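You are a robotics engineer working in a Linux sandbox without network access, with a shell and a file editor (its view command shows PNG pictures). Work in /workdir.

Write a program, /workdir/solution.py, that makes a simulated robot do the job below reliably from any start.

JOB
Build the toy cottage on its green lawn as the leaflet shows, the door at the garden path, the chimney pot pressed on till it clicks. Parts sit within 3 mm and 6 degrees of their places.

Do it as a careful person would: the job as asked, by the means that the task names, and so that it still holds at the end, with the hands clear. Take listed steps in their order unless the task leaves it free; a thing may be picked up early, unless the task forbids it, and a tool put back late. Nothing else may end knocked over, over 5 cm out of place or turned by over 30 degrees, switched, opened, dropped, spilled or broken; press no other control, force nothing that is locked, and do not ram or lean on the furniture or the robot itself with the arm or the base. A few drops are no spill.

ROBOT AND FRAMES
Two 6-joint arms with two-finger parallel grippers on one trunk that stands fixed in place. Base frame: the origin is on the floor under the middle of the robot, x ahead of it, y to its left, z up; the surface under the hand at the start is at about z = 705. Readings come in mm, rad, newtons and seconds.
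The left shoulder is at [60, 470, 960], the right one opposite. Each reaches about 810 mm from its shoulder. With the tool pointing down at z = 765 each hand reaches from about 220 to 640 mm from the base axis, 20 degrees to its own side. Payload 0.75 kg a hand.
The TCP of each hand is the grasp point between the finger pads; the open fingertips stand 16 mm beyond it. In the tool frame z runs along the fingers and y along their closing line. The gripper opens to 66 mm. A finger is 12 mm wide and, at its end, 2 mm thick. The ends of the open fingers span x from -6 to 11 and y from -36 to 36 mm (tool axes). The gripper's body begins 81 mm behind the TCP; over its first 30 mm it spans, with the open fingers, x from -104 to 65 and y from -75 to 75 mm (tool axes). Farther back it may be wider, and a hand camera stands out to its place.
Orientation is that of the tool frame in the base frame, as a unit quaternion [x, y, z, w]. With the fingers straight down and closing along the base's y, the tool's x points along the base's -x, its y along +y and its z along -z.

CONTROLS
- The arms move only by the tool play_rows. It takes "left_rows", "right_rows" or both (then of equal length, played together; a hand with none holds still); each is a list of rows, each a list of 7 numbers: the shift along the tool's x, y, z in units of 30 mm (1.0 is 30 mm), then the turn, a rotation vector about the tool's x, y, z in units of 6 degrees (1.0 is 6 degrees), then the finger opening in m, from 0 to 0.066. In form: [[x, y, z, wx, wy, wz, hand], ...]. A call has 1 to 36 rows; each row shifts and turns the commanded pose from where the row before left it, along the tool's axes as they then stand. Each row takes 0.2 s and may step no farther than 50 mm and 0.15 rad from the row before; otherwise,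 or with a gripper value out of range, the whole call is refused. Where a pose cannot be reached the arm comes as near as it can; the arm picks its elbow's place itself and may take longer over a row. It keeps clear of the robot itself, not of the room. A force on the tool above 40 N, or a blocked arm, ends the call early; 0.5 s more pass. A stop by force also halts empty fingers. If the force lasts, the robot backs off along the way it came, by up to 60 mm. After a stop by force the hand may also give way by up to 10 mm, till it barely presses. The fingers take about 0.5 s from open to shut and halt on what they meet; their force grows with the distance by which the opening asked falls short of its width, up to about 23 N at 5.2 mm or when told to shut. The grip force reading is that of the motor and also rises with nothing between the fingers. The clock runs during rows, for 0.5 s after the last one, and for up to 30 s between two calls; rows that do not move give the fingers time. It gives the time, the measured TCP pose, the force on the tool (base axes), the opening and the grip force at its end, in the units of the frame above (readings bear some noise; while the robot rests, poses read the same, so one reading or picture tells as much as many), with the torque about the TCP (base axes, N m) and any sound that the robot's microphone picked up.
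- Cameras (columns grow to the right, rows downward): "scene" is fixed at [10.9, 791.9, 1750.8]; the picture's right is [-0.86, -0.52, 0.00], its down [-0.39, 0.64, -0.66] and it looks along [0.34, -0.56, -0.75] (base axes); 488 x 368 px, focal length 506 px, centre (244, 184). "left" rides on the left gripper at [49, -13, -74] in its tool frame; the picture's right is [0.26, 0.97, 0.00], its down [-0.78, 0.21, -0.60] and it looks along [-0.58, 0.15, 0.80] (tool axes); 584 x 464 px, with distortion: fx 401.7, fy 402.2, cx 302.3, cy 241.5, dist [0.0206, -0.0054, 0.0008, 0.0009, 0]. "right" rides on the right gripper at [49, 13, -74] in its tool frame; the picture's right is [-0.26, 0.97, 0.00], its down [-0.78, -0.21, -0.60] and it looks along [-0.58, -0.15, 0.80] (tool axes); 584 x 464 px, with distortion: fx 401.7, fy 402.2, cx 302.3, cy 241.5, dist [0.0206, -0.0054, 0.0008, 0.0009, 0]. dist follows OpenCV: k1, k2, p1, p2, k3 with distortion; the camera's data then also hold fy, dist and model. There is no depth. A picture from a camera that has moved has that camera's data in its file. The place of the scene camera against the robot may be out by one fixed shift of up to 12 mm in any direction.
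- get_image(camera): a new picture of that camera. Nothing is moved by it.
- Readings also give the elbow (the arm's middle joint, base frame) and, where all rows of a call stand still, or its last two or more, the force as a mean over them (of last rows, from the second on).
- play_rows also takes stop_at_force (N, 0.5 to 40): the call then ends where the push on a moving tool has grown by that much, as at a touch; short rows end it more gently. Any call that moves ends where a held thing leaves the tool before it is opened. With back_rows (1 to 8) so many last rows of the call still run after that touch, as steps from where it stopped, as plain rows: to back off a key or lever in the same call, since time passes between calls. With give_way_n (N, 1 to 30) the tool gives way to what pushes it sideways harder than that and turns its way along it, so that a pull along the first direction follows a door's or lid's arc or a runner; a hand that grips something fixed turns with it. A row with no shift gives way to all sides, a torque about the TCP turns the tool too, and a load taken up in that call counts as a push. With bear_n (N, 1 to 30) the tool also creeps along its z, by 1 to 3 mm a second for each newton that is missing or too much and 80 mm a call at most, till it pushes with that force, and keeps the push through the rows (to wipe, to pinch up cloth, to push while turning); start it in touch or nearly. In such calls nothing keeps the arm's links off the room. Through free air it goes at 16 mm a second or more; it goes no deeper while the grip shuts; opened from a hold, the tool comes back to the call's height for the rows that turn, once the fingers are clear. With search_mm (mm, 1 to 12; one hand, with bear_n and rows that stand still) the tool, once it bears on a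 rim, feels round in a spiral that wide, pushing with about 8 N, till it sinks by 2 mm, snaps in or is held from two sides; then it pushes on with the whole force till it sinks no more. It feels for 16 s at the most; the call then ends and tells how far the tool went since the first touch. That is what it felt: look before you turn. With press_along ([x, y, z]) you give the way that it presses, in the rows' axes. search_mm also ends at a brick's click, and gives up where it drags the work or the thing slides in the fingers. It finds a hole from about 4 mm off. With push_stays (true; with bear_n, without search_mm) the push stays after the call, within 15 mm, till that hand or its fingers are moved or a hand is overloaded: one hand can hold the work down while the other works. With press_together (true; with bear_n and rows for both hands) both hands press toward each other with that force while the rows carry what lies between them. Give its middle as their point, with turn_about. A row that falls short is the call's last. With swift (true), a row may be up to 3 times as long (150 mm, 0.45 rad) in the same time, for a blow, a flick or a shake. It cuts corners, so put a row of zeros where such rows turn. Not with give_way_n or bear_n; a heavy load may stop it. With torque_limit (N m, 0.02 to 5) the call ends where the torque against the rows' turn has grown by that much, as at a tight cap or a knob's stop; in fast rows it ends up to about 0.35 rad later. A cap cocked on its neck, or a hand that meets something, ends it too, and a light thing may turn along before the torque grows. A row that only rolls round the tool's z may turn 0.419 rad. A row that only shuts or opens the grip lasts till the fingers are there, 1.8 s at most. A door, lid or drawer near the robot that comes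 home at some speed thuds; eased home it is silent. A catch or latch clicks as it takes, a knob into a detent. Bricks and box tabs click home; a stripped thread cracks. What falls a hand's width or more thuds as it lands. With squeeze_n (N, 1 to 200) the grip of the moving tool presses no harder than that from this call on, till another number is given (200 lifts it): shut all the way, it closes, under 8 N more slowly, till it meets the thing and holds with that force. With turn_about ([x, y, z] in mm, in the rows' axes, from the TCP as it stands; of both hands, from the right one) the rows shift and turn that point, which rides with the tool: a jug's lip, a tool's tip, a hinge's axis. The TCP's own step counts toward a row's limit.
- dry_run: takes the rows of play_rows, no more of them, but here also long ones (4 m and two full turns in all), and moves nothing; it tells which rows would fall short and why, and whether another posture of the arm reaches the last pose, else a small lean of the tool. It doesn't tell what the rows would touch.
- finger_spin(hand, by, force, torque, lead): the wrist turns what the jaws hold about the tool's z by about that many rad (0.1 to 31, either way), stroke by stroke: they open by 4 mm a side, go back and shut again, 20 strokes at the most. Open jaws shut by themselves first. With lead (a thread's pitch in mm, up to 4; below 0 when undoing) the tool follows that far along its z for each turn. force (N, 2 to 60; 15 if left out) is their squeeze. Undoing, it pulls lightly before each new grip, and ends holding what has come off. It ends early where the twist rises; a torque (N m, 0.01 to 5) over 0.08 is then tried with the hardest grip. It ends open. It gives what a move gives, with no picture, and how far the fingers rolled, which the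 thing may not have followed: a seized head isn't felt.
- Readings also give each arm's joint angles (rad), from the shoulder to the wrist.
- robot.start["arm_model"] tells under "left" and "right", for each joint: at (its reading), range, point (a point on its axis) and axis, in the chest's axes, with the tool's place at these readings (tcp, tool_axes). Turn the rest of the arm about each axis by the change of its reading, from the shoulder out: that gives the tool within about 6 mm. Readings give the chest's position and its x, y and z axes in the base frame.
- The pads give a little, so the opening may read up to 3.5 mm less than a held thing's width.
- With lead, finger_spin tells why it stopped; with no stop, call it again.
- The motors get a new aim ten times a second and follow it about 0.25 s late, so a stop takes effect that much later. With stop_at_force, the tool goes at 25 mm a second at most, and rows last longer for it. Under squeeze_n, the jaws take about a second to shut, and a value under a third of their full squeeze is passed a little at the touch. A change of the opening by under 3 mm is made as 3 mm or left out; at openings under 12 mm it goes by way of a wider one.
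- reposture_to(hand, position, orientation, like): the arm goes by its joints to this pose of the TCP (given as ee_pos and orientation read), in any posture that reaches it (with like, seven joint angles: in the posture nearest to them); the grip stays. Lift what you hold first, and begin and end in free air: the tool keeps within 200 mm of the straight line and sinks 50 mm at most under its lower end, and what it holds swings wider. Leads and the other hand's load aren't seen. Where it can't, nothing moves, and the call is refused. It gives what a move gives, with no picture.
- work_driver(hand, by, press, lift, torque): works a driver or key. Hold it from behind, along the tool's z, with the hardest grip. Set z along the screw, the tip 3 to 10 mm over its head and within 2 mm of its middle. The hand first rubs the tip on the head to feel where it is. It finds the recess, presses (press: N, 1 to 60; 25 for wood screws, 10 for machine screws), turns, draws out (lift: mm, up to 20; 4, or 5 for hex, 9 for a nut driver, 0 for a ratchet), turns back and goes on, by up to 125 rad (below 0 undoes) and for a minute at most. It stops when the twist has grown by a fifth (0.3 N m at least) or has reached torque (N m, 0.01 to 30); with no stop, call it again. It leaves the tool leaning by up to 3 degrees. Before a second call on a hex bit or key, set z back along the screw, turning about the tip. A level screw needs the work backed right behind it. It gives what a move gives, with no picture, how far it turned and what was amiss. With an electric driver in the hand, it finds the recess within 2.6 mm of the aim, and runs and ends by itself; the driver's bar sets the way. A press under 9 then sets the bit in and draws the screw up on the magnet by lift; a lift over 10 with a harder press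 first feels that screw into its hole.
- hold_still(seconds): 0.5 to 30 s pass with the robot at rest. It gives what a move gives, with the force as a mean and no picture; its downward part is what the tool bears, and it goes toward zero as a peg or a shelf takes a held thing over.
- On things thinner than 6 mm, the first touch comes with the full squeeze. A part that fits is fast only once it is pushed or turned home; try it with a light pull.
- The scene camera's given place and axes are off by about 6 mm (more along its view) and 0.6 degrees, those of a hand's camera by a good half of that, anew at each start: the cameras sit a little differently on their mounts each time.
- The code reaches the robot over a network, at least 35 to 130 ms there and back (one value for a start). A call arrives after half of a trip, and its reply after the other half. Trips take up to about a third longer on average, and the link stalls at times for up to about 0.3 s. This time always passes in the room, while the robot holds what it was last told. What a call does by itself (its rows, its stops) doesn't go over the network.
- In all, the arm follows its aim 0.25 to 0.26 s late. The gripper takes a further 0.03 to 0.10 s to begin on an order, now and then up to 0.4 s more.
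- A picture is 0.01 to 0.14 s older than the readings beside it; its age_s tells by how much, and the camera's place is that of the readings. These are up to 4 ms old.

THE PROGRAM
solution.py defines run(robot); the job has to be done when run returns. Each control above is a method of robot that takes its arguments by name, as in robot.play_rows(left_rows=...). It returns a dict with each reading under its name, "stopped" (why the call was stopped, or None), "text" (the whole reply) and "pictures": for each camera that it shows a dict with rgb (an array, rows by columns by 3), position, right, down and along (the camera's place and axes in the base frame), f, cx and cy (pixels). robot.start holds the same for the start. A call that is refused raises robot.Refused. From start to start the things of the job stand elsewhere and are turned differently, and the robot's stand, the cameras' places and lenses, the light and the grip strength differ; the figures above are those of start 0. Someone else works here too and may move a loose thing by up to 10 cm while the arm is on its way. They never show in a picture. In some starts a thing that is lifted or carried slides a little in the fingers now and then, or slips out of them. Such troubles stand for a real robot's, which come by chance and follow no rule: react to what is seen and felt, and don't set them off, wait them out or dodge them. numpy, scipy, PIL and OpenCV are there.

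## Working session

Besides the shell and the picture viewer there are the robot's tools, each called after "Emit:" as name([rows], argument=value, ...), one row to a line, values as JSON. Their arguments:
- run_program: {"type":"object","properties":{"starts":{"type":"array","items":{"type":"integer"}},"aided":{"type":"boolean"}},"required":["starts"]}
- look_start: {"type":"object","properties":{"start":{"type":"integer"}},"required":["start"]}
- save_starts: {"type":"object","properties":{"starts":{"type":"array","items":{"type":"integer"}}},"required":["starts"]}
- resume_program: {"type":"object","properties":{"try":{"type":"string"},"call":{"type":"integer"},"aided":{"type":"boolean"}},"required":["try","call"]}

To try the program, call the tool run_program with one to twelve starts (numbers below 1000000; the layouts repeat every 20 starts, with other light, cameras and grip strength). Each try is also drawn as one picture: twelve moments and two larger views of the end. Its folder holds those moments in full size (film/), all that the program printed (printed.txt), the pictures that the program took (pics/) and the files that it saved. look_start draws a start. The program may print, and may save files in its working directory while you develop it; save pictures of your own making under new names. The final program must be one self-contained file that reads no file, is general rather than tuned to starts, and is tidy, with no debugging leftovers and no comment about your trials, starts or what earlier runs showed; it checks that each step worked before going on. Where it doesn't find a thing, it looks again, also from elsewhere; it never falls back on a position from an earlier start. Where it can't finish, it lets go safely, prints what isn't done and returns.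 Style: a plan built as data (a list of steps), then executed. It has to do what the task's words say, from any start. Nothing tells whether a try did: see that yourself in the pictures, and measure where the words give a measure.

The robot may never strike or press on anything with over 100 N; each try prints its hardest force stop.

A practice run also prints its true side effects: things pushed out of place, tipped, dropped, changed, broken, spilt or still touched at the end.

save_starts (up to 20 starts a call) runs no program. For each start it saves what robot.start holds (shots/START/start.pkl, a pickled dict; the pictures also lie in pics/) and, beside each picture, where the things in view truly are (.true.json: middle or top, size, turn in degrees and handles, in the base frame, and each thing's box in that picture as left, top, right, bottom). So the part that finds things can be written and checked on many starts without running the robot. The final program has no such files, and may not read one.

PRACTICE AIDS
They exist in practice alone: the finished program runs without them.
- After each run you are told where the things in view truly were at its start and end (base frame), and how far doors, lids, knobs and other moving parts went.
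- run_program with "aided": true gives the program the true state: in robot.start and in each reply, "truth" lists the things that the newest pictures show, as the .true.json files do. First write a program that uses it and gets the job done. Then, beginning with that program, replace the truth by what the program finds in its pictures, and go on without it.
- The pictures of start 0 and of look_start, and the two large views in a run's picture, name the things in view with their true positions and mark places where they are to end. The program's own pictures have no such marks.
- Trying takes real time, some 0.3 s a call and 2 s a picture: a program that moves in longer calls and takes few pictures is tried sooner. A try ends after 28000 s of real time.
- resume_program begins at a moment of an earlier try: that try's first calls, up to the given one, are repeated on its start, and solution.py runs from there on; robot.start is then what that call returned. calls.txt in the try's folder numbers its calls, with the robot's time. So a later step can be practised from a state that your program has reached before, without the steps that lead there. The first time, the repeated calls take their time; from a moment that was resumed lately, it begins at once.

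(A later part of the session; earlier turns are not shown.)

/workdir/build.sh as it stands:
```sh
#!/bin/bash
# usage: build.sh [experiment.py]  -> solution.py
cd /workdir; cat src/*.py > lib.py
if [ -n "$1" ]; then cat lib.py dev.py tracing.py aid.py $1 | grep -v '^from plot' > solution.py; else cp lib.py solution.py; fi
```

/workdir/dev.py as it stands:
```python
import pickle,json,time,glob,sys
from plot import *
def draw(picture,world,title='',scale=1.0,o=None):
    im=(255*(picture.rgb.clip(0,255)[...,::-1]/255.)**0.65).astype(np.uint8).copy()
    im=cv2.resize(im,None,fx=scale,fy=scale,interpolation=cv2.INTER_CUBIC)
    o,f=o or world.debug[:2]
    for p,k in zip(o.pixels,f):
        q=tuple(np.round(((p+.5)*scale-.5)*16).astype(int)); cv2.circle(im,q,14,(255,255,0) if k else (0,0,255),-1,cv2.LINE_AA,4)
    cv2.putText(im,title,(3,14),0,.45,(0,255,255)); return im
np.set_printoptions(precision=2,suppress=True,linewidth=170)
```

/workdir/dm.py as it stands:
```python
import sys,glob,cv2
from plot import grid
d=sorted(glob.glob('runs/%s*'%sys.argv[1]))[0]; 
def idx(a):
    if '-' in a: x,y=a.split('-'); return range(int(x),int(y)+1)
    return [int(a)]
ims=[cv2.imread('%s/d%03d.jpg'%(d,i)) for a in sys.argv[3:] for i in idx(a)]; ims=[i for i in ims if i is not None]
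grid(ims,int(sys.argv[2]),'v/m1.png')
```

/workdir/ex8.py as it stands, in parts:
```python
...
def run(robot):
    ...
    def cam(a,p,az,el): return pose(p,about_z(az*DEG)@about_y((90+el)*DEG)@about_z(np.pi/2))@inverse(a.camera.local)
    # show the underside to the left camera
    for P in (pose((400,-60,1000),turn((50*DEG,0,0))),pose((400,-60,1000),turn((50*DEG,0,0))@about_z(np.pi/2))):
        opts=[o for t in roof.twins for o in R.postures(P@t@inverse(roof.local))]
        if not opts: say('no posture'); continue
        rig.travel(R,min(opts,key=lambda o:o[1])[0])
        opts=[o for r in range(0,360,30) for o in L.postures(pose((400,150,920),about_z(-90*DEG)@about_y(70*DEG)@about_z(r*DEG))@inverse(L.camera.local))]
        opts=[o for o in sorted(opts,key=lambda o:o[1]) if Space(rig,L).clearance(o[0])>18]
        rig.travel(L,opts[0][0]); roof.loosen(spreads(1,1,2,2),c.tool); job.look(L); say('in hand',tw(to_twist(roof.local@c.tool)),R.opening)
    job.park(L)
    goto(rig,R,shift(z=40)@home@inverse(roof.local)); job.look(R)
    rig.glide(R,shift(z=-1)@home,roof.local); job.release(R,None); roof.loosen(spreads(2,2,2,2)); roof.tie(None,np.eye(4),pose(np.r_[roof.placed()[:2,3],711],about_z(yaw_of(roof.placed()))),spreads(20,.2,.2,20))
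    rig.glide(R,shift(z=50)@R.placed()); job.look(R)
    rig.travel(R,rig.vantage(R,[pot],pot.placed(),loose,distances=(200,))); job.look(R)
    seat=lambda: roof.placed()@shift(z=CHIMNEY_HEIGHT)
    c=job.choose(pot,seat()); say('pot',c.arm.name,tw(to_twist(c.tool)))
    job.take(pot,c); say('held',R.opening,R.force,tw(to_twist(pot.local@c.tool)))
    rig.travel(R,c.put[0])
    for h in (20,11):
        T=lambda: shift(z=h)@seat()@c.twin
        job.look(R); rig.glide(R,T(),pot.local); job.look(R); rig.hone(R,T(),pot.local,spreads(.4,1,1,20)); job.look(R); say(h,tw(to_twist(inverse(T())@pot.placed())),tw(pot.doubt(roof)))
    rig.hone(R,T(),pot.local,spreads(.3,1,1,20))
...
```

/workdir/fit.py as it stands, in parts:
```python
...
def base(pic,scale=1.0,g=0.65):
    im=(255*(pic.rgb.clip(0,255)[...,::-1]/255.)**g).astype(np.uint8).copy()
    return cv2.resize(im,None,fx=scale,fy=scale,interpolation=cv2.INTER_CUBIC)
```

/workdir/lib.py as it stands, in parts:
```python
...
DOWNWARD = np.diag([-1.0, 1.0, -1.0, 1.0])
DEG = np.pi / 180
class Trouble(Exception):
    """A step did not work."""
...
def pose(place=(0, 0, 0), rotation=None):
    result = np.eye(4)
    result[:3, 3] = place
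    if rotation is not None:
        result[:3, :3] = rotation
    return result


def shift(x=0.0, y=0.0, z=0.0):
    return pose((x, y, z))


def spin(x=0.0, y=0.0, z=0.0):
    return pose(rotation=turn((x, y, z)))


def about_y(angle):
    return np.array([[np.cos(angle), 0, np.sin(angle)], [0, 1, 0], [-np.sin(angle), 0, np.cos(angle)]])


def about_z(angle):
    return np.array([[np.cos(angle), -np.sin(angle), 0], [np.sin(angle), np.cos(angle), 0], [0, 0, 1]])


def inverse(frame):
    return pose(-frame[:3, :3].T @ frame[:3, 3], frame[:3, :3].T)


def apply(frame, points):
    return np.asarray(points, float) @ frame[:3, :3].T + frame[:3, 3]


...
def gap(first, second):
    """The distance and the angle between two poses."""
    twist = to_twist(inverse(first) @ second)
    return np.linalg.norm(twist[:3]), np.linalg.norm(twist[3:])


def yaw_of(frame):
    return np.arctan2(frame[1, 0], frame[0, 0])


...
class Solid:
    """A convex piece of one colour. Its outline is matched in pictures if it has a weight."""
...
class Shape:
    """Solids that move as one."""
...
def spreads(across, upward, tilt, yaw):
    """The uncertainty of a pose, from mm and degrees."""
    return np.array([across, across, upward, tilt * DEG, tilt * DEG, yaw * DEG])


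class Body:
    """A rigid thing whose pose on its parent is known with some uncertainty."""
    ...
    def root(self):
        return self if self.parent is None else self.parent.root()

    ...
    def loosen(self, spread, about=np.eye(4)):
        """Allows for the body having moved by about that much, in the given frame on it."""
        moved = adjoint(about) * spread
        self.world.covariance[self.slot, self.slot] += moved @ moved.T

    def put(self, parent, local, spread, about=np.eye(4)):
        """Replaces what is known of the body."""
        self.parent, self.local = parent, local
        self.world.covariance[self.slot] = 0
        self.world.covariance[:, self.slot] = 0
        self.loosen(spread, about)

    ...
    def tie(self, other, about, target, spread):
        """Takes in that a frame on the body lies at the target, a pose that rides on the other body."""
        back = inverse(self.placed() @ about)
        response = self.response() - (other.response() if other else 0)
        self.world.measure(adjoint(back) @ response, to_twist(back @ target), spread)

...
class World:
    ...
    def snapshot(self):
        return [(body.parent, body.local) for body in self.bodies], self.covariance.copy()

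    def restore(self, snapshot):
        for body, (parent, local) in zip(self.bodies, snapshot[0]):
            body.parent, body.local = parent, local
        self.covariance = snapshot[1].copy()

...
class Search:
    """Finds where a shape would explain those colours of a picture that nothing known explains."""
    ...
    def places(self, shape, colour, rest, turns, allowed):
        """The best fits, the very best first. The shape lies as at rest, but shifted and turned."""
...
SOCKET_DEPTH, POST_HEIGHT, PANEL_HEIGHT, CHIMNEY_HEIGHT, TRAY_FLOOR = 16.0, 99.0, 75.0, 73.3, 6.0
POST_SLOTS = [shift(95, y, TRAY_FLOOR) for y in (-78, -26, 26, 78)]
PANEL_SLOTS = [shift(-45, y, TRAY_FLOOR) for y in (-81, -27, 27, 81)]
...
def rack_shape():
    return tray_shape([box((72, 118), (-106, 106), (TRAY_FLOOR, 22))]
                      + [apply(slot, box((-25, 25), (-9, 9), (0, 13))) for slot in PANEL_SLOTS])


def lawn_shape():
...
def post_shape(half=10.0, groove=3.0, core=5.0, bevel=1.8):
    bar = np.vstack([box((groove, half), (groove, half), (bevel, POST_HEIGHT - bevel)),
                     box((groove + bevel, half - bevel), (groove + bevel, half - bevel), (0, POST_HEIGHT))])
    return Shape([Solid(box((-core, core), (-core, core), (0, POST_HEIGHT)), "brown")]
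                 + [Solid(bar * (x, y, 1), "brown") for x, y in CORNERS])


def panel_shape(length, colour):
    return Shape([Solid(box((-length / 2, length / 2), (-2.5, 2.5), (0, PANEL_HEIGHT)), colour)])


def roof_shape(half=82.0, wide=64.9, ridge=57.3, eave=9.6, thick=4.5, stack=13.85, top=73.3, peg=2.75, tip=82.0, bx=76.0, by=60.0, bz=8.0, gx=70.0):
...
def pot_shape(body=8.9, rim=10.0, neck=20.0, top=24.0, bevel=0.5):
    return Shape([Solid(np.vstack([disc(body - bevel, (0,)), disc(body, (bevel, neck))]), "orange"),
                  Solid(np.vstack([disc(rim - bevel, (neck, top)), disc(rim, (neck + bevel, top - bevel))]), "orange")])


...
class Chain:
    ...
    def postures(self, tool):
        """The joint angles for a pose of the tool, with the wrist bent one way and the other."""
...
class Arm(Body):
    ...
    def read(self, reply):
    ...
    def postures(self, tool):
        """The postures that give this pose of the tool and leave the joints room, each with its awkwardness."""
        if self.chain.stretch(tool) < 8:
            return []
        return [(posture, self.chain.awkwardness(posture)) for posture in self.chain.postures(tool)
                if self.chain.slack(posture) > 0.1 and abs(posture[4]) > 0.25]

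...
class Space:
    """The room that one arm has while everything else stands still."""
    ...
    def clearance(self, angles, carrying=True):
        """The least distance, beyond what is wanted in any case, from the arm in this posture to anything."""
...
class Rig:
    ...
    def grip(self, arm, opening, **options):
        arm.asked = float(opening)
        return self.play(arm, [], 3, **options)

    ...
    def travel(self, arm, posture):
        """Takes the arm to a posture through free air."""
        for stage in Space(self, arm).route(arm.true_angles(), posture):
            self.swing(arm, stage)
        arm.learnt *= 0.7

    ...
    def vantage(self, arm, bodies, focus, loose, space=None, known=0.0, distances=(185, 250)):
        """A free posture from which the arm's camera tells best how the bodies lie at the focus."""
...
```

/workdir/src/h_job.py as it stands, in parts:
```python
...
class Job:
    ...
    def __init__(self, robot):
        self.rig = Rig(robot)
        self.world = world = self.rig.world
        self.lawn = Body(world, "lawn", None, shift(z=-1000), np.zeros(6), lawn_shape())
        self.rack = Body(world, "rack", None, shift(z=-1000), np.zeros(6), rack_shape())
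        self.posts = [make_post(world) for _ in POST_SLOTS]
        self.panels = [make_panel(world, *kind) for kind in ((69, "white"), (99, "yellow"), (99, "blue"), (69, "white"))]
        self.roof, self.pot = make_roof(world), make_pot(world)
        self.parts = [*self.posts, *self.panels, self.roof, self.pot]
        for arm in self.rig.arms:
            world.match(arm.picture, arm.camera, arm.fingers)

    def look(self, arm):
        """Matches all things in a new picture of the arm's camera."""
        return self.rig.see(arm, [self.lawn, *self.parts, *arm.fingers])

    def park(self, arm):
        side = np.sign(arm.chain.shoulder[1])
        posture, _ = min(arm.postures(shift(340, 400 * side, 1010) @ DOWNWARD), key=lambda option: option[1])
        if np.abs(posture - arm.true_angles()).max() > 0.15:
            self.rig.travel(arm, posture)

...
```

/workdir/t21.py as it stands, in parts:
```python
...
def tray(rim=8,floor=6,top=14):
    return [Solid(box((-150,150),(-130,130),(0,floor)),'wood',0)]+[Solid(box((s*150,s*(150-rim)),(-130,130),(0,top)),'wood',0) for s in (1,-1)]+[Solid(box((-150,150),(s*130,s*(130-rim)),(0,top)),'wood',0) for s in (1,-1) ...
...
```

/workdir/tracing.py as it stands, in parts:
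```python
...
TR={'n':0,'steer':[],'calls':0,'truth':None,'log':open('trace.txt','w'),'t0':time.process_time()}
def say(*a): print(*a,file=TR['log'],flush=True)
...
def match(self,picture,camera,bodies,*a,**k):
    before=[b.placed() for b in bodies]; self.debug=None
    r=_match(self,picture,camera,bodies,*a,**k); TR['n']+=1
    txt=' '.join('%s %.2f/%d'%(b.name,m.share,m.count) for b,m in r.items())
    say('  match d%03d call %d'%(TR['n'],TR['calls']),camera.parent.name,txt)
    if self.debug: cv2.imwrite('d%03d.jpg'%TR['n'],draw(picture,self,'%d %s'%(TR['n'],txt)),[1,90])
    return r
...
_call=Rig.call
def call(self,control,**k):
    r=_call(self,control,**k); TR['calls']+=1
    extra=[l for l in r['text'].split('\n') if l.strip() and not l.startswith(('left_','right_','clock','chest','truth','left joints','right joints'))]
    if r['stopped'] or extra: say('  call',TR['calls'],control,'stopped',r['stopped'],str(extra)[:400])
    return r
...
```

View /workdir/v/m1.png

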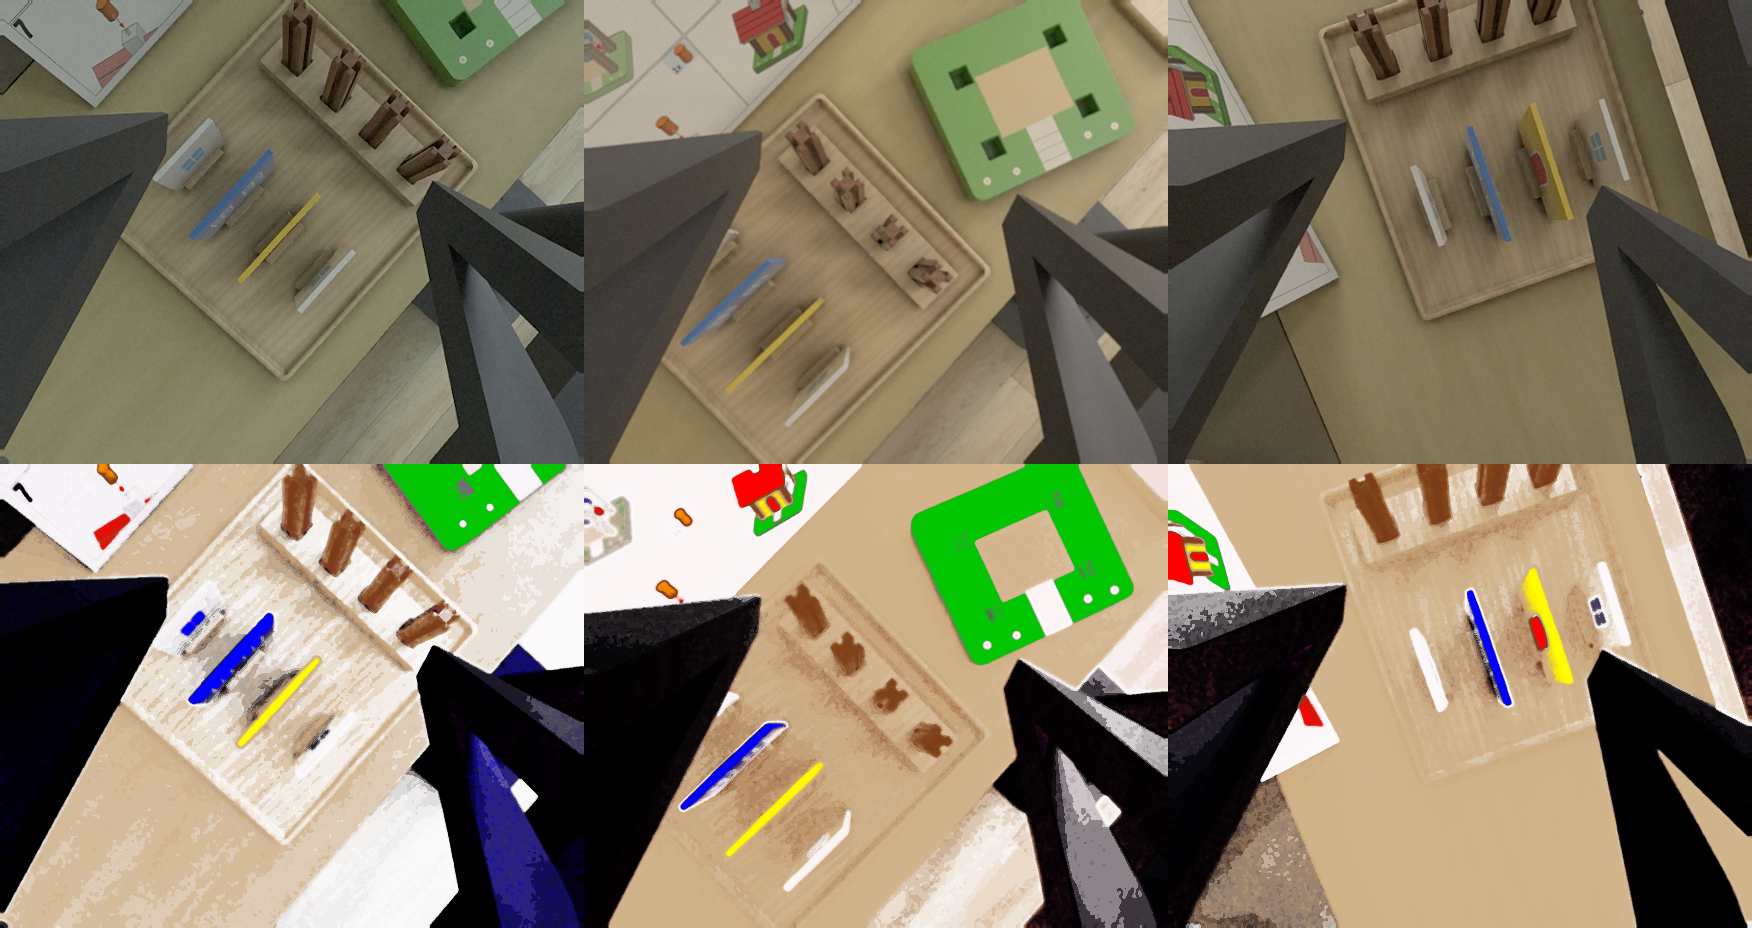

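```bash
cd /workdir && cat > src/g_parts.py <<'E'


# ---------------------------------------------------------------- the things of the job

Grasp = namedtuple("Grasp", "tool cost")
Carry = namedtuple("Carry", "cost arm tool twin take put")
NOWHERE = shift(z=-1000)


def grasp(point, way, tilt, depth, cost=0.0):
    """The tool on a part: over the point, turned and leaning by these degrees, the fingertips that far beyond it."""
    tool = shift(*point) @ spin(z=way * DEG) @ DOWNWARD @ spin(y=tilt * DEG) @ shift(-4.2, 0, depth - 16)
    return Grasp(tool, cost + (tilt / 40) ** 2 * (1.0 if tilt > 0 else 1.3))


class Thing(Body):
    """Something to be found: by its colour, in one of the ways that it can rest on the table or a tray."""

    def __init__(self, world, name, shape, colour, rests, unsure=3.0):
        """A rest is a pose over the table and how often it repeats in a turn; its height is unsure by so much."""
        super().__init__(world, name, None, NOWHERE, np.zeros(6), shape)
        self.colour, self.rests, self.unsure = colour, rests, unsure

    def middle(self):
        return apply(self.placed(), self.shape.middle)

    def family(self):
        """The thing and all that rides on it."""
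        return [self] + [member for body in self.world.bodies if body.parent is self for member in body.family()]

    def figure(self):
        """The shape that the thing shows, with all that rides on it."""
        back = inverse(self.placed())
        return Shape([Solid(apply(back @ member.placed(), solid.points), solid.colour)
                      for member in self.family() for solid in member.shape.solids if solid.weight])

    def upright(self):
        """A frame on the thing, at its middle, with the axes of the base."""
        return inverse(self.placed()) @ pose(self.middle())


class Part(Thing):
    """A piece of the cottage, with the ways to hold it and the turns that leave it the same."""

    def __init__(self, world, name, shape, colour, rests, width, grasps, turns, entry):
        """The width is what the fingers span; the entry is how far over its seat the part first meets anything."""
        super().__init__(world, name, shape, colour, [(shift(z=TRAY_FLOOR / 2) @ rest, n) for rest, n in rests])
        self.width, self.grasps, self.entry = width, grasps, entry
        self.twins = [spin(z=2 * np.pi * k / turns) for k in range(turns)]


def make_post(world):
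    grasps = [grasp((0, 0, 85), way, tilt, 8) for way in range(0, 360, 90) for tilt in range(-56, 57, 8)]
    rests = [(np.eye(4), 4), (shift(z=10) @ spin(y=90 * DEG), 2)]
    return Part(world, "post", post_shape(), "brown", rests, 20.0, grasps, 4, SOCKET_DEPTH)


def make_panel(world, length, colour):
    grasps = [grasp((along, 0, 67), way, tilt, 7, abs(along) / 40) for way in (0, 180) for tilt in range(-56, 57, 8)
              for along in (-16, -8, 0, 8, 16)]
    rests = [(np.eye(4), 2), (shift(z=2.5) @ spin(x=90 * DEG), 1)]
    return Part(world, f"{colour} panel", panel_shape(length, colour), colour, rests, 5.0, grasps, 2,
                POST_HEIGHT - SOCKET_DEPTH)


def make_roof(world):
    grasps = [grasp((0, 0, 66 if way % 180 else 62), way, tilt, 6, 0.4 * bool(way % 180))
              for way in range(0, 360, 90) for tilt in range(-56, 57, 8)]
    return Part(world, "roof", roof_shape(), "red", [(np.eye(4), 2)], 27.7, grasps, 2, 8.0)


def make_pot(world):
    grasps = [Grasp(grasp((0, 0, 12), way, tilt, 5).tool, 0.3 * (tilt < 0))
              for way in (0, 180) for tilt in range(-90, 91, 10)]
    rests = [(np.eye(4), 24), (shift(z=8.9) @ spin(y=87 * DEG), 1), (shift(z=24) @ spin(y=np.pi), 24)]
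    return Part(world, "pot", pot_shape(), "orange", rests, 17.8, grasps, 24, 8.7)
E
python3 - <<'E'
s=open('/workdir/src/h_job.py').read()
s=s.replace('''Body(world, "lawn", None, shift(z=-1000), np.zeros(6), lawn_shape())''','''Thing(world, "lawn", lawn_shape(), "green", [(shift(z=22), 1)], 0.3)''')
s=s.replace('''Body(world, "rack", None, shift(z=-1000), np.zeros(6), rack_shape())''','''Thing(world, "rack", rack_shape(), "yellow", [(np.eye(4), 1)], 0.3)''')
s=s.replace('''        for arm in self.rig.arms:
            world.match(arm.picture, arm.camera, arm.fingers)
''','''        for post, slot in zip(self.posts, POST_SLOTS):
            post.put(self.rack, slot, spreads(0.6, 0.2, 0.4, 1.5))
        for panel, slot in zip(self.panels, PANEL_SLOTS):
            panel.put(self.rack, slot, spreads(0.8, 0.2, 1.5, 0.7))
        for arm in self.rig.arms:
            world.match(arm.picture, arm.camera, arm.fingers)

    def overlook(self, point, distances):
        """Brings a free hand's camera over the point, as near as it may, and gives that arm."""
        rig, options = self.rig, []
        for arm in [arm for arm in rig.arms if not arm.held]:
            for (rank, distance), lean, roll in itertools.product(enumerate(distances), (0, 15, 30), range(0, 360, 20)):
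                away = point - arm.chain.shoulder
                axes = about_z(np.arctan2(away[1], away[0])) @ about_y(np.pi - lean * DEG) @ about_z(roll * DEG)
                options += [(cost + rank + lean / 30 + np.linalg.norm(away) / 200 + 0.1 * np.abs(posture - arm.angles).sum(),
                             arm, posture) for posture, cost
                            in arm.postures(pose(point - distance * axes[:, 2], axes) @ inverse(arm.camera.local))]
        for _, arm, posture in sorted(options, key=lambda option: option[0]):
            if Space(rig, arm, [rig.other(arm)], opening=66).clearance(posture) > 19:
                self.go(arm, [posture], 66)
                return arm
        raise Trouble("no hand gets a view")

    def go(self, arm, postures, opening=None):
        """Travels to the first posture, once the other hand is out of the way of them all."""
        rig, other = self.rig, self.rig.other(arm)
        if min(Space(rig, arm, [body for body in self.world.bodies if body.root() not in rig.arms]).clearance(posture)
               - Space(rig, arm, [body for body in self.world.bodies if body is not arm]).clearance(posture)
               for posture in postures) < 0:
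            self.park(other)
        if opening is not None and opening < arm.asked:
            rig.grip(arm, opening)
        try:
            rig.travel(arm, postures[0])
        except Trouble:
            self.park(other)
            rig.travel(arm, postures[0])
        if opening is not None and opening > arm.asked:
            rig.grip(arm, opening)

    def spot(self, thing, arm):
        """Searches the arm's last picture for the thing, and puts it where it fits best."""
        rig, world, family = self.rig, self.world, thing.family()
        search, figure = Search(world, arm.picture, arm.camera, family), thing.figure()
        finds = [find for rest, turns in thing.rests
                 for find in search.places(figure, thing.colour, shift(z=rig.table) @ rest, turns,
                                           lambda seed: seed[0] < rig.back)]
        finds = sorted([find for find in finds if find.score > 0.18], key=lambda find: -find.score)
        before, best, tried = world.snapshot(), (0.5, None), []
        for find in [find for find in finds if find.score > 0.65 * finds[0].score]:
            for placed in [find.placed] + thing.look_alikes(find.placed):
                if any(gap(placed, old)[0] < 5 and gap(placed, old)[1] < 0.3 for old in tried):
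                    continue
                tried.append(placed)
                thing.put(None, placed, np.zeros(6))
                about = thing.upright()
                thing.loosen(spreads(40, thing.unsure, thing.unsure / 2, 30), about)
                thing.tie(arm.camera, about, placed @ about, spreads(2 + 0.02 * figure.radius, 100, 50, 5))
                matches = world.match(arm.picture, arm.camera, family + arm.fingers)
                count = sum(matches[member].count for member in family)
                share = sum(matches[member].share * matches[member].count for member in family) / (count + 3)
                if 'say' in globals(): say('   spot',thing.name,'%.2f'%find.score,np.round(thing.middle()),np.round(thing.placed()[:3,2],2),int(yaw_of(thing.placed())/DEG),'%.2f'%share)
                best = max(best, (share, world.snapshot()), key=lambda option: option[0])
                world.restore(before)
        world.restore(best[1] or before)
        return best[1] is not None

    def find(self, thing, hint):
        """Looks for the thing from high up, first around the hint, and then from close by."""
        lookouts = [np.array([x, y, self.rig.table]) for x in (300, 450) for y in range(-480, 481, 160)]
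        thing.put(None, NOWHERE, np.zeros(6))
        for point in [np.r_[hint[:2], self.rig.table]] + sorted(lookouts, key=lambda p: np.linalg.norm(p[:2] - hint[:2])):
            for distances in ((420, 470), 125 + 1.3 * thing.shape.radius + np.array([0, 45, 100, 170])):
                arm = self.overlook(point, distances)
                thing.put(None, NOWHERE, np.zeros(6))
                self.look(arm)
                if not self.spot(thing, arm):
                    break
                point = thing.middle()
            else:
                return
        raise Trouble(f"the {thing.name} is nowhere to be seen")
''')
open('/workdir/src/h_job.py','w').write(s)
s=open('/workdir/src/g_parts.py').read()
s=s.replace('''    def upright(self):''','''    def look_alikes(self, placed):
        """The poses in which the thing would look much as in this one: end for end, if it is small."""
        middle = pose(apply(placed, self.shape.middle))
        return [middle @ spin(z=np.pi) @ inverse(middle) @ placed] if self.shape.radius < 30 and abs(placed[2, 2]) < 0.5 else []

    def upright(self):''')
open('/workdir/src/g_parts.py','w').write(s)
s=open('/workdir/ex8.py').read()
s=s.replace("rig.travel(R,rig.vantage(R,[pot],pot.placed(),loose,distances=(200,))); job.look(R)","job.find(pot,pot.middle())")
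s=s.replace("rig.travel(L,opts[0][0])","say(opts[0][0]); rig.travel(L,opts[0][0])")
open('/workdir/ex8.py','w').write(s)
s=open('/workdir/tracing.py').read()
s=s.replace("for b,m in r.items())","for b,m in r.items() if m.count>2)")
s=s.replace("    r=_call(self,control,**k); TR['calls']+=1","""    try: r=_call(self,control,**k); TR['calls']+=1
    except Exception as e: say('  REFUSED',control,e,k if control!='play_rows' else ''); raise""")
s=s.replace("if l.strip() and not","if l.strip() and 'joints allow' not in l and not")
open('/workdir/tracing.py','w').write(s)
E
./build.sh ex8.py
```

```text
(no output)
```

Emit:
run_program(starts=[1], aided=true)

```text
start 1: the program ran to its end; ended at 139 s after 115 calls; force stops 1, the hardest at 40 N; side effects: none; picture: runs/013_start1/film.png
truly, at the start (base frame, mm): cottage lawn middle [355.0, 84.0, 716.0], turned -83.0 degrees; grooved corner post middle [253.0, 271.0, 760.0], turned -93.0 degrees; grooved corner post middle [305.0, 268.0, 760.0], turned -93.0 degrees; grooved corner post middle [357.0, 266.0, 760.0], turned -93.0 degrees; grooved corner post middle [409.0, 263.0, 760.0], turned -93.0 degrees; cottage blue window panel middle [365.0, 406.0, 748.0], turned -93.0 degrees; cottage short side panel middle [257.0, 411.0, 748.0], turned -93.0 degrees; cottage short side panel middle [419.0, 403.0, 748.0], turned -93.0 degrees; cottage yellow door panel middle [311.0, 408.0, 748.0], turned -93.0 degrees; cottage roof middle [305.0, -269.0, 752.0], turned 138.0 degrees; chimney pot middle [347.0, -426.0, 714.0], turned 89.0 degrees; wooden play tray middle [336.0, 362.0, 716.0], turned -93.0 degrees; blue stacking ring middle [535.0, -170.0, 714.0], turned -90.0 degrees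; wooden play tray middle [314.0, -242.0, 712.0], turned -88.0 degrees; green stacking ring middle [615.0, -115.0, 714.0], turned -90.0 degrees; leaflet middle [655.0, 186.0, 838.0], turned -87.0 degrees
truly, at the end (base frame, mm): cottage lawn middle [377.0, 80.0, 716.0], turned -77.0 degrees; grooved corner post middle [253.0, 271.0, 760.0], turned -93.0 degrees; grooved corner post middle [305.0, 268.0, 760.0], turned -93.0 degrees; grooved corner post middle [357.0, 266.0, 760.0], turned -93.0 degrees; cottage short side panel middle [257.0, 411.0, 748.0], turned -93.0 degrees; cottage short side panel middle [419.0, 403.0, 748.0], turned -93.0 degrees; cottage roof middle [305.0, -269.0, 752.0], turned 138.0 degrees; chimney pot middle [305.0, -269.0, 797.0], turned -37.0 degrees; blue stacking ring middle [535.0, -170.0, 714.0], turned -90.0 degrees; green stacking ring middle [615.0, -115.0, 714.0], turned -90.0 degrees; leaflet middle [655.0, 186.0, 838.0], turned -87.0 degrees; wooden play tray middle [314.0, -242.0, 712.0], turned -88.0 degrees; red cube block middle [580.0, -240.0, 721.0], turned -90.0 degrees; wooden play tray middle [336.0, 362.0, 716.0], turned -93.0 degrees; blue cylinder block middle [558.0, -293.0, 724.0], turned -73.0 degrees; yellow stacking ring middle [750.0, -125.0, 766.0], turned -90.0 degrees
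```

```bash
cd /workdir && cat runs/013*/trace.txt | sed 's/finger/f/g' | cut -c1-260
```

```text
  match d001 call 0 left f 0.78/68 f 0.97/75
  match d002 call 0 right f 0.97/71 f 1.00/68
  match d003 call 2 right roof 0.99/157 pot 0.16/6 f 1.00/71 f 1.00/68
roof right [ -4.2   0.   72.  180.   -0.    0. ]
  match d004 call 5 right roof 0.98/132 pot 0.19/21 f 0.88/77 f 0.94/77
  match d005 call 8 right roof 0.97/147 pot 0.20/21 f 0.76/77 f 0.85/77
  match d006 call 11 right roof 0.97/167 pot 0.17/22 f 0.67/77 f 0.74/77
  match d007 call 14 right roof 0.95/152 pot 0.00/2 f 0.60/62 f 0.61/57
held 27.4 [ -0.9  -0.3 -11.4] [ 0.07 -0.   -0.1   0.16  0.01 -0.08]
[ 0.84  0.61  2.14 -0.05 -1.46 -1.59]
  REFUSED reposture_to it found no way there; nothing moved {'hand': 'left', 'position': [401.65351757059676, 68.4924190790502, 954.2659477936081], 'like': [0.8454533847646031, 0.6034406312745072, 0.0, 2.138796060813495, -0.05321296419500902, -1.46328378154525
  REFUSED reposture_to it found no way there; nothing moved {'hand': 'left', 'position': [402.58084517236136, 69.240895872312, 954.2892093106153], 'like': [0.8454533847646031, 0.6034406312745072, 0.0, 2.138796060813495, -0.04721296419500902, -1.463283781545253
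  REFUSED reposture_to it found no way there; nothing moved {'hand': 'left', 'position': [401.65351757059676, 68.4924190790502, 954.2659477936081], 'like': [0.8454533847646031, 0.6034406312745072, 0.0, 2.138796060813495, -0.05321296419500902, -1.46328378154525
  match d008 call 20 left roof 0.45/50 f 0.81/68 f 0.76/75
in hand [ 0.13  0.1  -0.01 -0.36  0.22 -0.12] 27.4
[ 0.84  0.61  2.14 -0.05 -1.46 -1.6 ]
  match d009 call 23 left roof 0.11/112 f 0.94/68 f 0.66/75
in hand [-0.21 -0.07 -0.06  0.47 -0.2  -0.01] 27.4
  match d010 call 26 right roof 0.97/146 pot 0.00/4 f 0.58/65 f 0.63/63
  match d011 call 30 right roof 0.98/120 pot 0.12/19 f 1.00/76 f 0.94/79
  match d012 call 33 right roof 0.99/73 pot 0.00/2 f 0.99/71 f 1.00/68
  match d013 call 33 right pot 0.75/23 f 1.00/71 f 1.00/68
   spot pot 0.49 [ 342. -428.  720.] [ 0. -0. -1.] 173 0.67
  match d014 call 33 right pot 0.67/12 f 1.00/71 f 1.00/68
   spot pot 0.46 [ 343. -428.  720.] [-0. -0.  1.] -1 0.54
  match d015 call 33 right pot 0.94/17 f 1.00/71 f 1.00/68
   spot pot 0.43 [ 346. -429.  717.] [ 0.98 -0.2   0.05] -11 0.81
  match d016 call 33 right pot 0.92/17 f 1.00/71 f 1.00/68
   spot pot 0.43 [ 346. -429.  717.] [-0.98  0.2   0.05] 168 0.79
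  match d017 call 33 right pot 0.70/17 f 1.00/71 f 1.00/68
   spot pot 0.42 [ 345. -427.  718.] [-0.99 -0.1   0.05] -174 0.60
  match d018 call 33 right pot 0.83/17 f 1.00/71 f 1.00/68
   spot pot 0.42 [ 346. -428.  717.] [1.   0.01 0.05] 1 0.71
  match d019 call 35 right roof 1.00/11 pot 0.00/3 f 0.99/71 f 0.97/68
  match d020 call 35 right pot 0.91/45 f 0.99/71 f 0.97/68
   spot pot 0.53 [ 346. -429.  715.] [ 0.98 -0.18  0.05] -10 0.86
  match d021 call 35 right pot 0.66/44 f 0.99/71 f 0.97/68
   spot pot 0.53 [ 345. -429.  715.] [-0.97  0.23  0.04] 166 0.62
  match d022 call 35 right pot 0.36/33 f 0.99/71 f 0.97/68
   spot pot 0.50 [ 343. -428.  719.] [ 0.01 -0.01 -1.  ] -178 0.33
  match d023 call 35 right pot 0.33/24 f 0.99/71 f 0.97/68
   spot pot 0.49 [ 348. -428.  720.] [-0.  0. -1.] -176 0.30
  match d024 call 35 right pot 0.37/38 f 0.99/71 f 0.97/68
   spot pot 0.46 [ 344. -427.  718.] [-0.  0.  1.] -7 0.35
pot right [-10.1    0.    18.05   0.   100.     0.  ]
  match d025 call 38 right pot 0.86/45 f 0.93/76 f 1.00/80
  match d026 call 40 right pot 0.89/54 f 0.89/76 f 0.80/80
  match d027 call 45 right pot 0.84/67 f 0.96/76 f 0.78/80
  match d028 call 48 right pot 0.91/52 f 0.97/57 f 0.85/66
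held 17.3 [ 4.2 -0.2 -8.3] [ 0.77  0.29 -0.03  0.3   1.95 -0.6 ]
  REFUSED reposture_to it found no way there; nothing moved {'hand': 'right', 'position': [299.0613631912537, -277.1561917121569, 900.7430839867077], 'like': [0.2549718612171925, 0.6422518544332994, 0.0, 1.761802426819506, 0.7399931825463433, 1.924806605767700
  match d029 call 52 right pot 0.74/52 f 0.00/57 f 0.00/66
  match d030 call 54 right roof 0.32/22 pot 0.76/52 f 0.00/57 f 0.00/65
  match d031 call 57 right roof 0.25/24 pot 0.74/52 f 0.00/57 f 0.00/65
20 [ 0.68 -0.51 -0.37  0.04 -0.21 -0.16] [1.32 0.52 0.28 0.67 1.23 1.85]
  match d032 call 58 right roof 0.29/24 pot 0.76/52 f 0.00/57 f 0.00/65
  match d033 call 60 right roof 0.30/46 pot 0.76/51 f 0.00/57 f 0.00/65
  match d034 call 62 right roof 0.17/46 pot 0.76/51 f 0.00/57 f 0.00/65
11 [-0.03 -0.76 -0.58  0.04  0.11  0.09] [0.85 0.32 0.23 0.59 1.   1.85]
8 [-0.44 -0.33  8.33 -0.27  0.34  0.23] [-10.3  -3.6   7.4] 17.3 [] ['stopped', 'text', 'clock', 'left_ee_pos', 'left_orientation', 'left_ft_force', 'left_moment', 'left_opening', 'left_gripper_force', 'left_joint angles', 'left_elbow', 'right_ee_pos', 'right_
6 [-0.09 -0.2   6.72 -0.05  0.05 -0.04] [-3.4 -1.1  7.5] 17.3 [] ['stopped', 'text', 'clock', 'left_ee_pos', 'left_orientation', 'left_ft_force', 'left_moment', 'left_opening', 'left_gripper_force', 'left_joint angles', 'left_elbow', 'right_ee_pos', 'right_ori
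4 [-1.05  0.14  6.    0.08  0.05 -0.02] [-10.8  -3.6  11.3] 17.3 [] ['stopped', 'text', 'clock', 'left_ee_pos', 'left_orientation', 'left_ft_force', 'left_moment', 'left_opening', 'left_gripper_force', 'left_joint angles', 'left_elbow', 'right_ee_pos', 'right_
2 [-1.07  0.02  5.85  0.07  0.06  0.  ] [-8.5 -4.9 16.2] 17.3 [] ['stopped', 'text', 'clock', 'left_ee_pos', 'left_orientation', 'left_ft_force', 'left_moment', 'left_opening', 'left_gripper_force', 'left_joint angles', 'left_elbow', 'right_ee_pos', 'right_ori
0 [-0.    0.73 -0.27 -0.12 -0.37  0.18] [-8.6 -4.  13.1] 16.9 [] ['stopped', 'text', 'clock', 'left_ee_pos', 'left_orientation', 'left_ft_force', 'left_moment', 'left_opening', 'left_gripper_force', 'left_joint angles', 'left_elbow', 'right_ee_pos', 'right_ori
-2 [-0.02  0.53 -0.25  0.07 -0.43  0.03] [-3.7 -4.8 13.3] 16.9 [] ['stopped', 'text', 'clock', 'left_ee_pos', 'left_orientation', 'left_ft_force', 'left_moment', 'left_opening', 'left_gripper_force', 'left_joint angles', 'left_elbow', 'right_ee_pos', 'right_or
  call 75 play_rows stopped None ['heard: snap']
-4 [ 0.09  0.53 -1.68 -0.05 -0.46  0.22] [-6.8 -5.5 17.4] 16.9 [] ['stopped', 'text', 'clock', 'left_ee_pos', 'left_orientation', 'left_ft_force', 'left_moment', 'left_opening', 'left_gripper_force', 'left_joint angles', 'left_elbow', 'right_ee_pos', 'right_or
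-7 [ 0.03  0.5  -1.75 -0.05 -0.45  0.21] [-6.  -6.8 21.6] 16.9 [] ['stopped', 'text', 'clock', 'left_ee_pos', 'left_orientation', 'left_ft_force', 'left_moment', 'left_opening', 'left_gripper_force', 'left_joint angles', 'left_elbow', 'right_ee_pos', 'right_or
-10 [ 0.41  0.53 -6.31 -0.34 -0.61  0.16] [-9.1 -6.8 22.9] 16.9 [] ['stopped', 'text', 'clock', 'left_ee_pos', 'left_orientation', 'left_ft_force', 'left_moment', 'left_opening', 'left_gripper_force', 'left_joint angles', 'left_elbow', 'right_ee_pos', 'right_o
  match d035 call 78 right roof 0.58/115 pot 0.52/24 f 0.00/47 f 0.00/64
  match d036 call 81 right pot 0.19/32 f 0.00/74 f 0.00/80
pot [-0.39  0.27 -4.62  1.38  0.84  0.34]
  match d037 call 85 right roof 0.97/97 pot 0.89/18 f 0.00/24 f 0.54/36
  match d038 call 87 right roof 0.96/102 pot 0.89/16 f 0.00/24 f 0.38/36
bear 8 [-6.7   7.63 -0.94 -1.95 -1.38  0.25] [0.39 1.02 8.33] 
bear 15 [-6.74  7.62 -0.82 -2.02 -1.43  0.27] [-1.52 -0.89 19.07] 
bear 22 [-7.42  8.52 -0.71 -2.31 -1.64  0.29] [-3.82 -2.83 26.38] 
  call 92 play_rows stopped stopped in row 5 (right hand): the force on the tool passed its limit at 40 N (the readings are from after the stop); the commanded pose is now the measured one ['stops so far: 1, the hardest at 40 N', 'stopped in row 5 (right hand)
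bear 30 [-9.17 10.83 -1.76 -3.1  -2.03  0.33] [-6.64 -5.32 31.62] 
  call 93 play_rows stopped None ['stops so far: 1, the hardest at 40 N']
  call 94 reposture_to stopped None ['stops so far: 1, the hardest at 40 N']
  call 95 play_rows stopped None ['stops so far: 1, the hardest at 40 N']
  call 96 reposture_to stopped None ['stops so far: 1, the hardest at 40 N']
  match d039 call 97 right roof 0.99/178 pot 1.00/19 f 1.00/71 f 1.00/68
pot [-0.92  0.62 -2.76 -0.1  -1.22 -0.27]
  call 98 reposture_to stopped None ['stops so far: 1, the hardest at 40 N']
  call 99 reposture_to stopped None ['stops so far: 1, the hardest at 40 N']
  match d040 call 100 left lawn 0.97/207 post 1.00/7 post 0.90/9 roof 0.54/19 f 0.99/68 f 1.00/75
  call 101 play_rows stopped None ['stops so far: 1, the hardest at 40 N']
  call 102 reposture_to stopped None ['stops so far: 1, the hardest at 40 N']
  match d041 call 103 left lawn 0.99/77 f 0.85/40 f 0.52/29
  call 104 play_rows stopped None ['stops so far: 1, the hardest at 40 N']
  match d042 call 105 left lawn 1.00/80 f 0.98/41 f 0.77/29
  call 106 play_rows stopped None ['stops so far: 1, the hardest at 40 N']
  call 107 play_rows stopped None ['stops so far: 1, the hardest at 40 N']
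drag 8 [ 4.38 -0.2  -0.92 -0.13  0.08 -0.06] [-15.4  14.2   8. ]
  call 108 play_rows stopped None ['stops so far: 1, the hardest at 40 N']
drag 16 [ 4.79 -3.1  -2.57  0.01  0.28  0.38] [-20.2  17.3   8.8]
  call 109 play_rows stopped None ['stops so far: 1, the hardest at 40 N']
drag 24 [ 5.69 -3.31 -3.36  0.18  0.33  0.52] [-19.8  16.2   8.5]
  call 110 play_rows stopped None ['stops so far: 1, the hardest at 40 N']
drag 32 [ 5.4  -3.95 -3.57  0.42  0.37  0.69] [-23.7  16.3  11.6]
  call 111 play_rows stopped None ['stops so far: 1, the hardest at 40 N']
cpu 5.120963438
```

```bash
cd /workdir && python3 dm.py 013 3 8 9 20 27 28 29 34 35 36 37 38 39; grep -n "^8 " runs/013*/trace.txt | cut -c260-700; grep -n "^-4 " runs/013*/trace.txt | cut -c260-700
```

```text
ght_orientation', 'right_ft_force', 'right_moment', 'right_opening', 'right_gripper_force', 'right_joint angles', 'right_elbow', "right joints allow a turn about the tool's z of", 'chest position', 'chest axes', 'truth', 'pictures']
t_orientation', 'right_ft_force', 'right_moment', 'right_opening', 'right_gripper_force', 'right_joint angles', 'right_elbow', "right joints allow a turn about the tool's z of", 'chest position', 'chest axes', 'heard', 'truth', 'pictures']
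```

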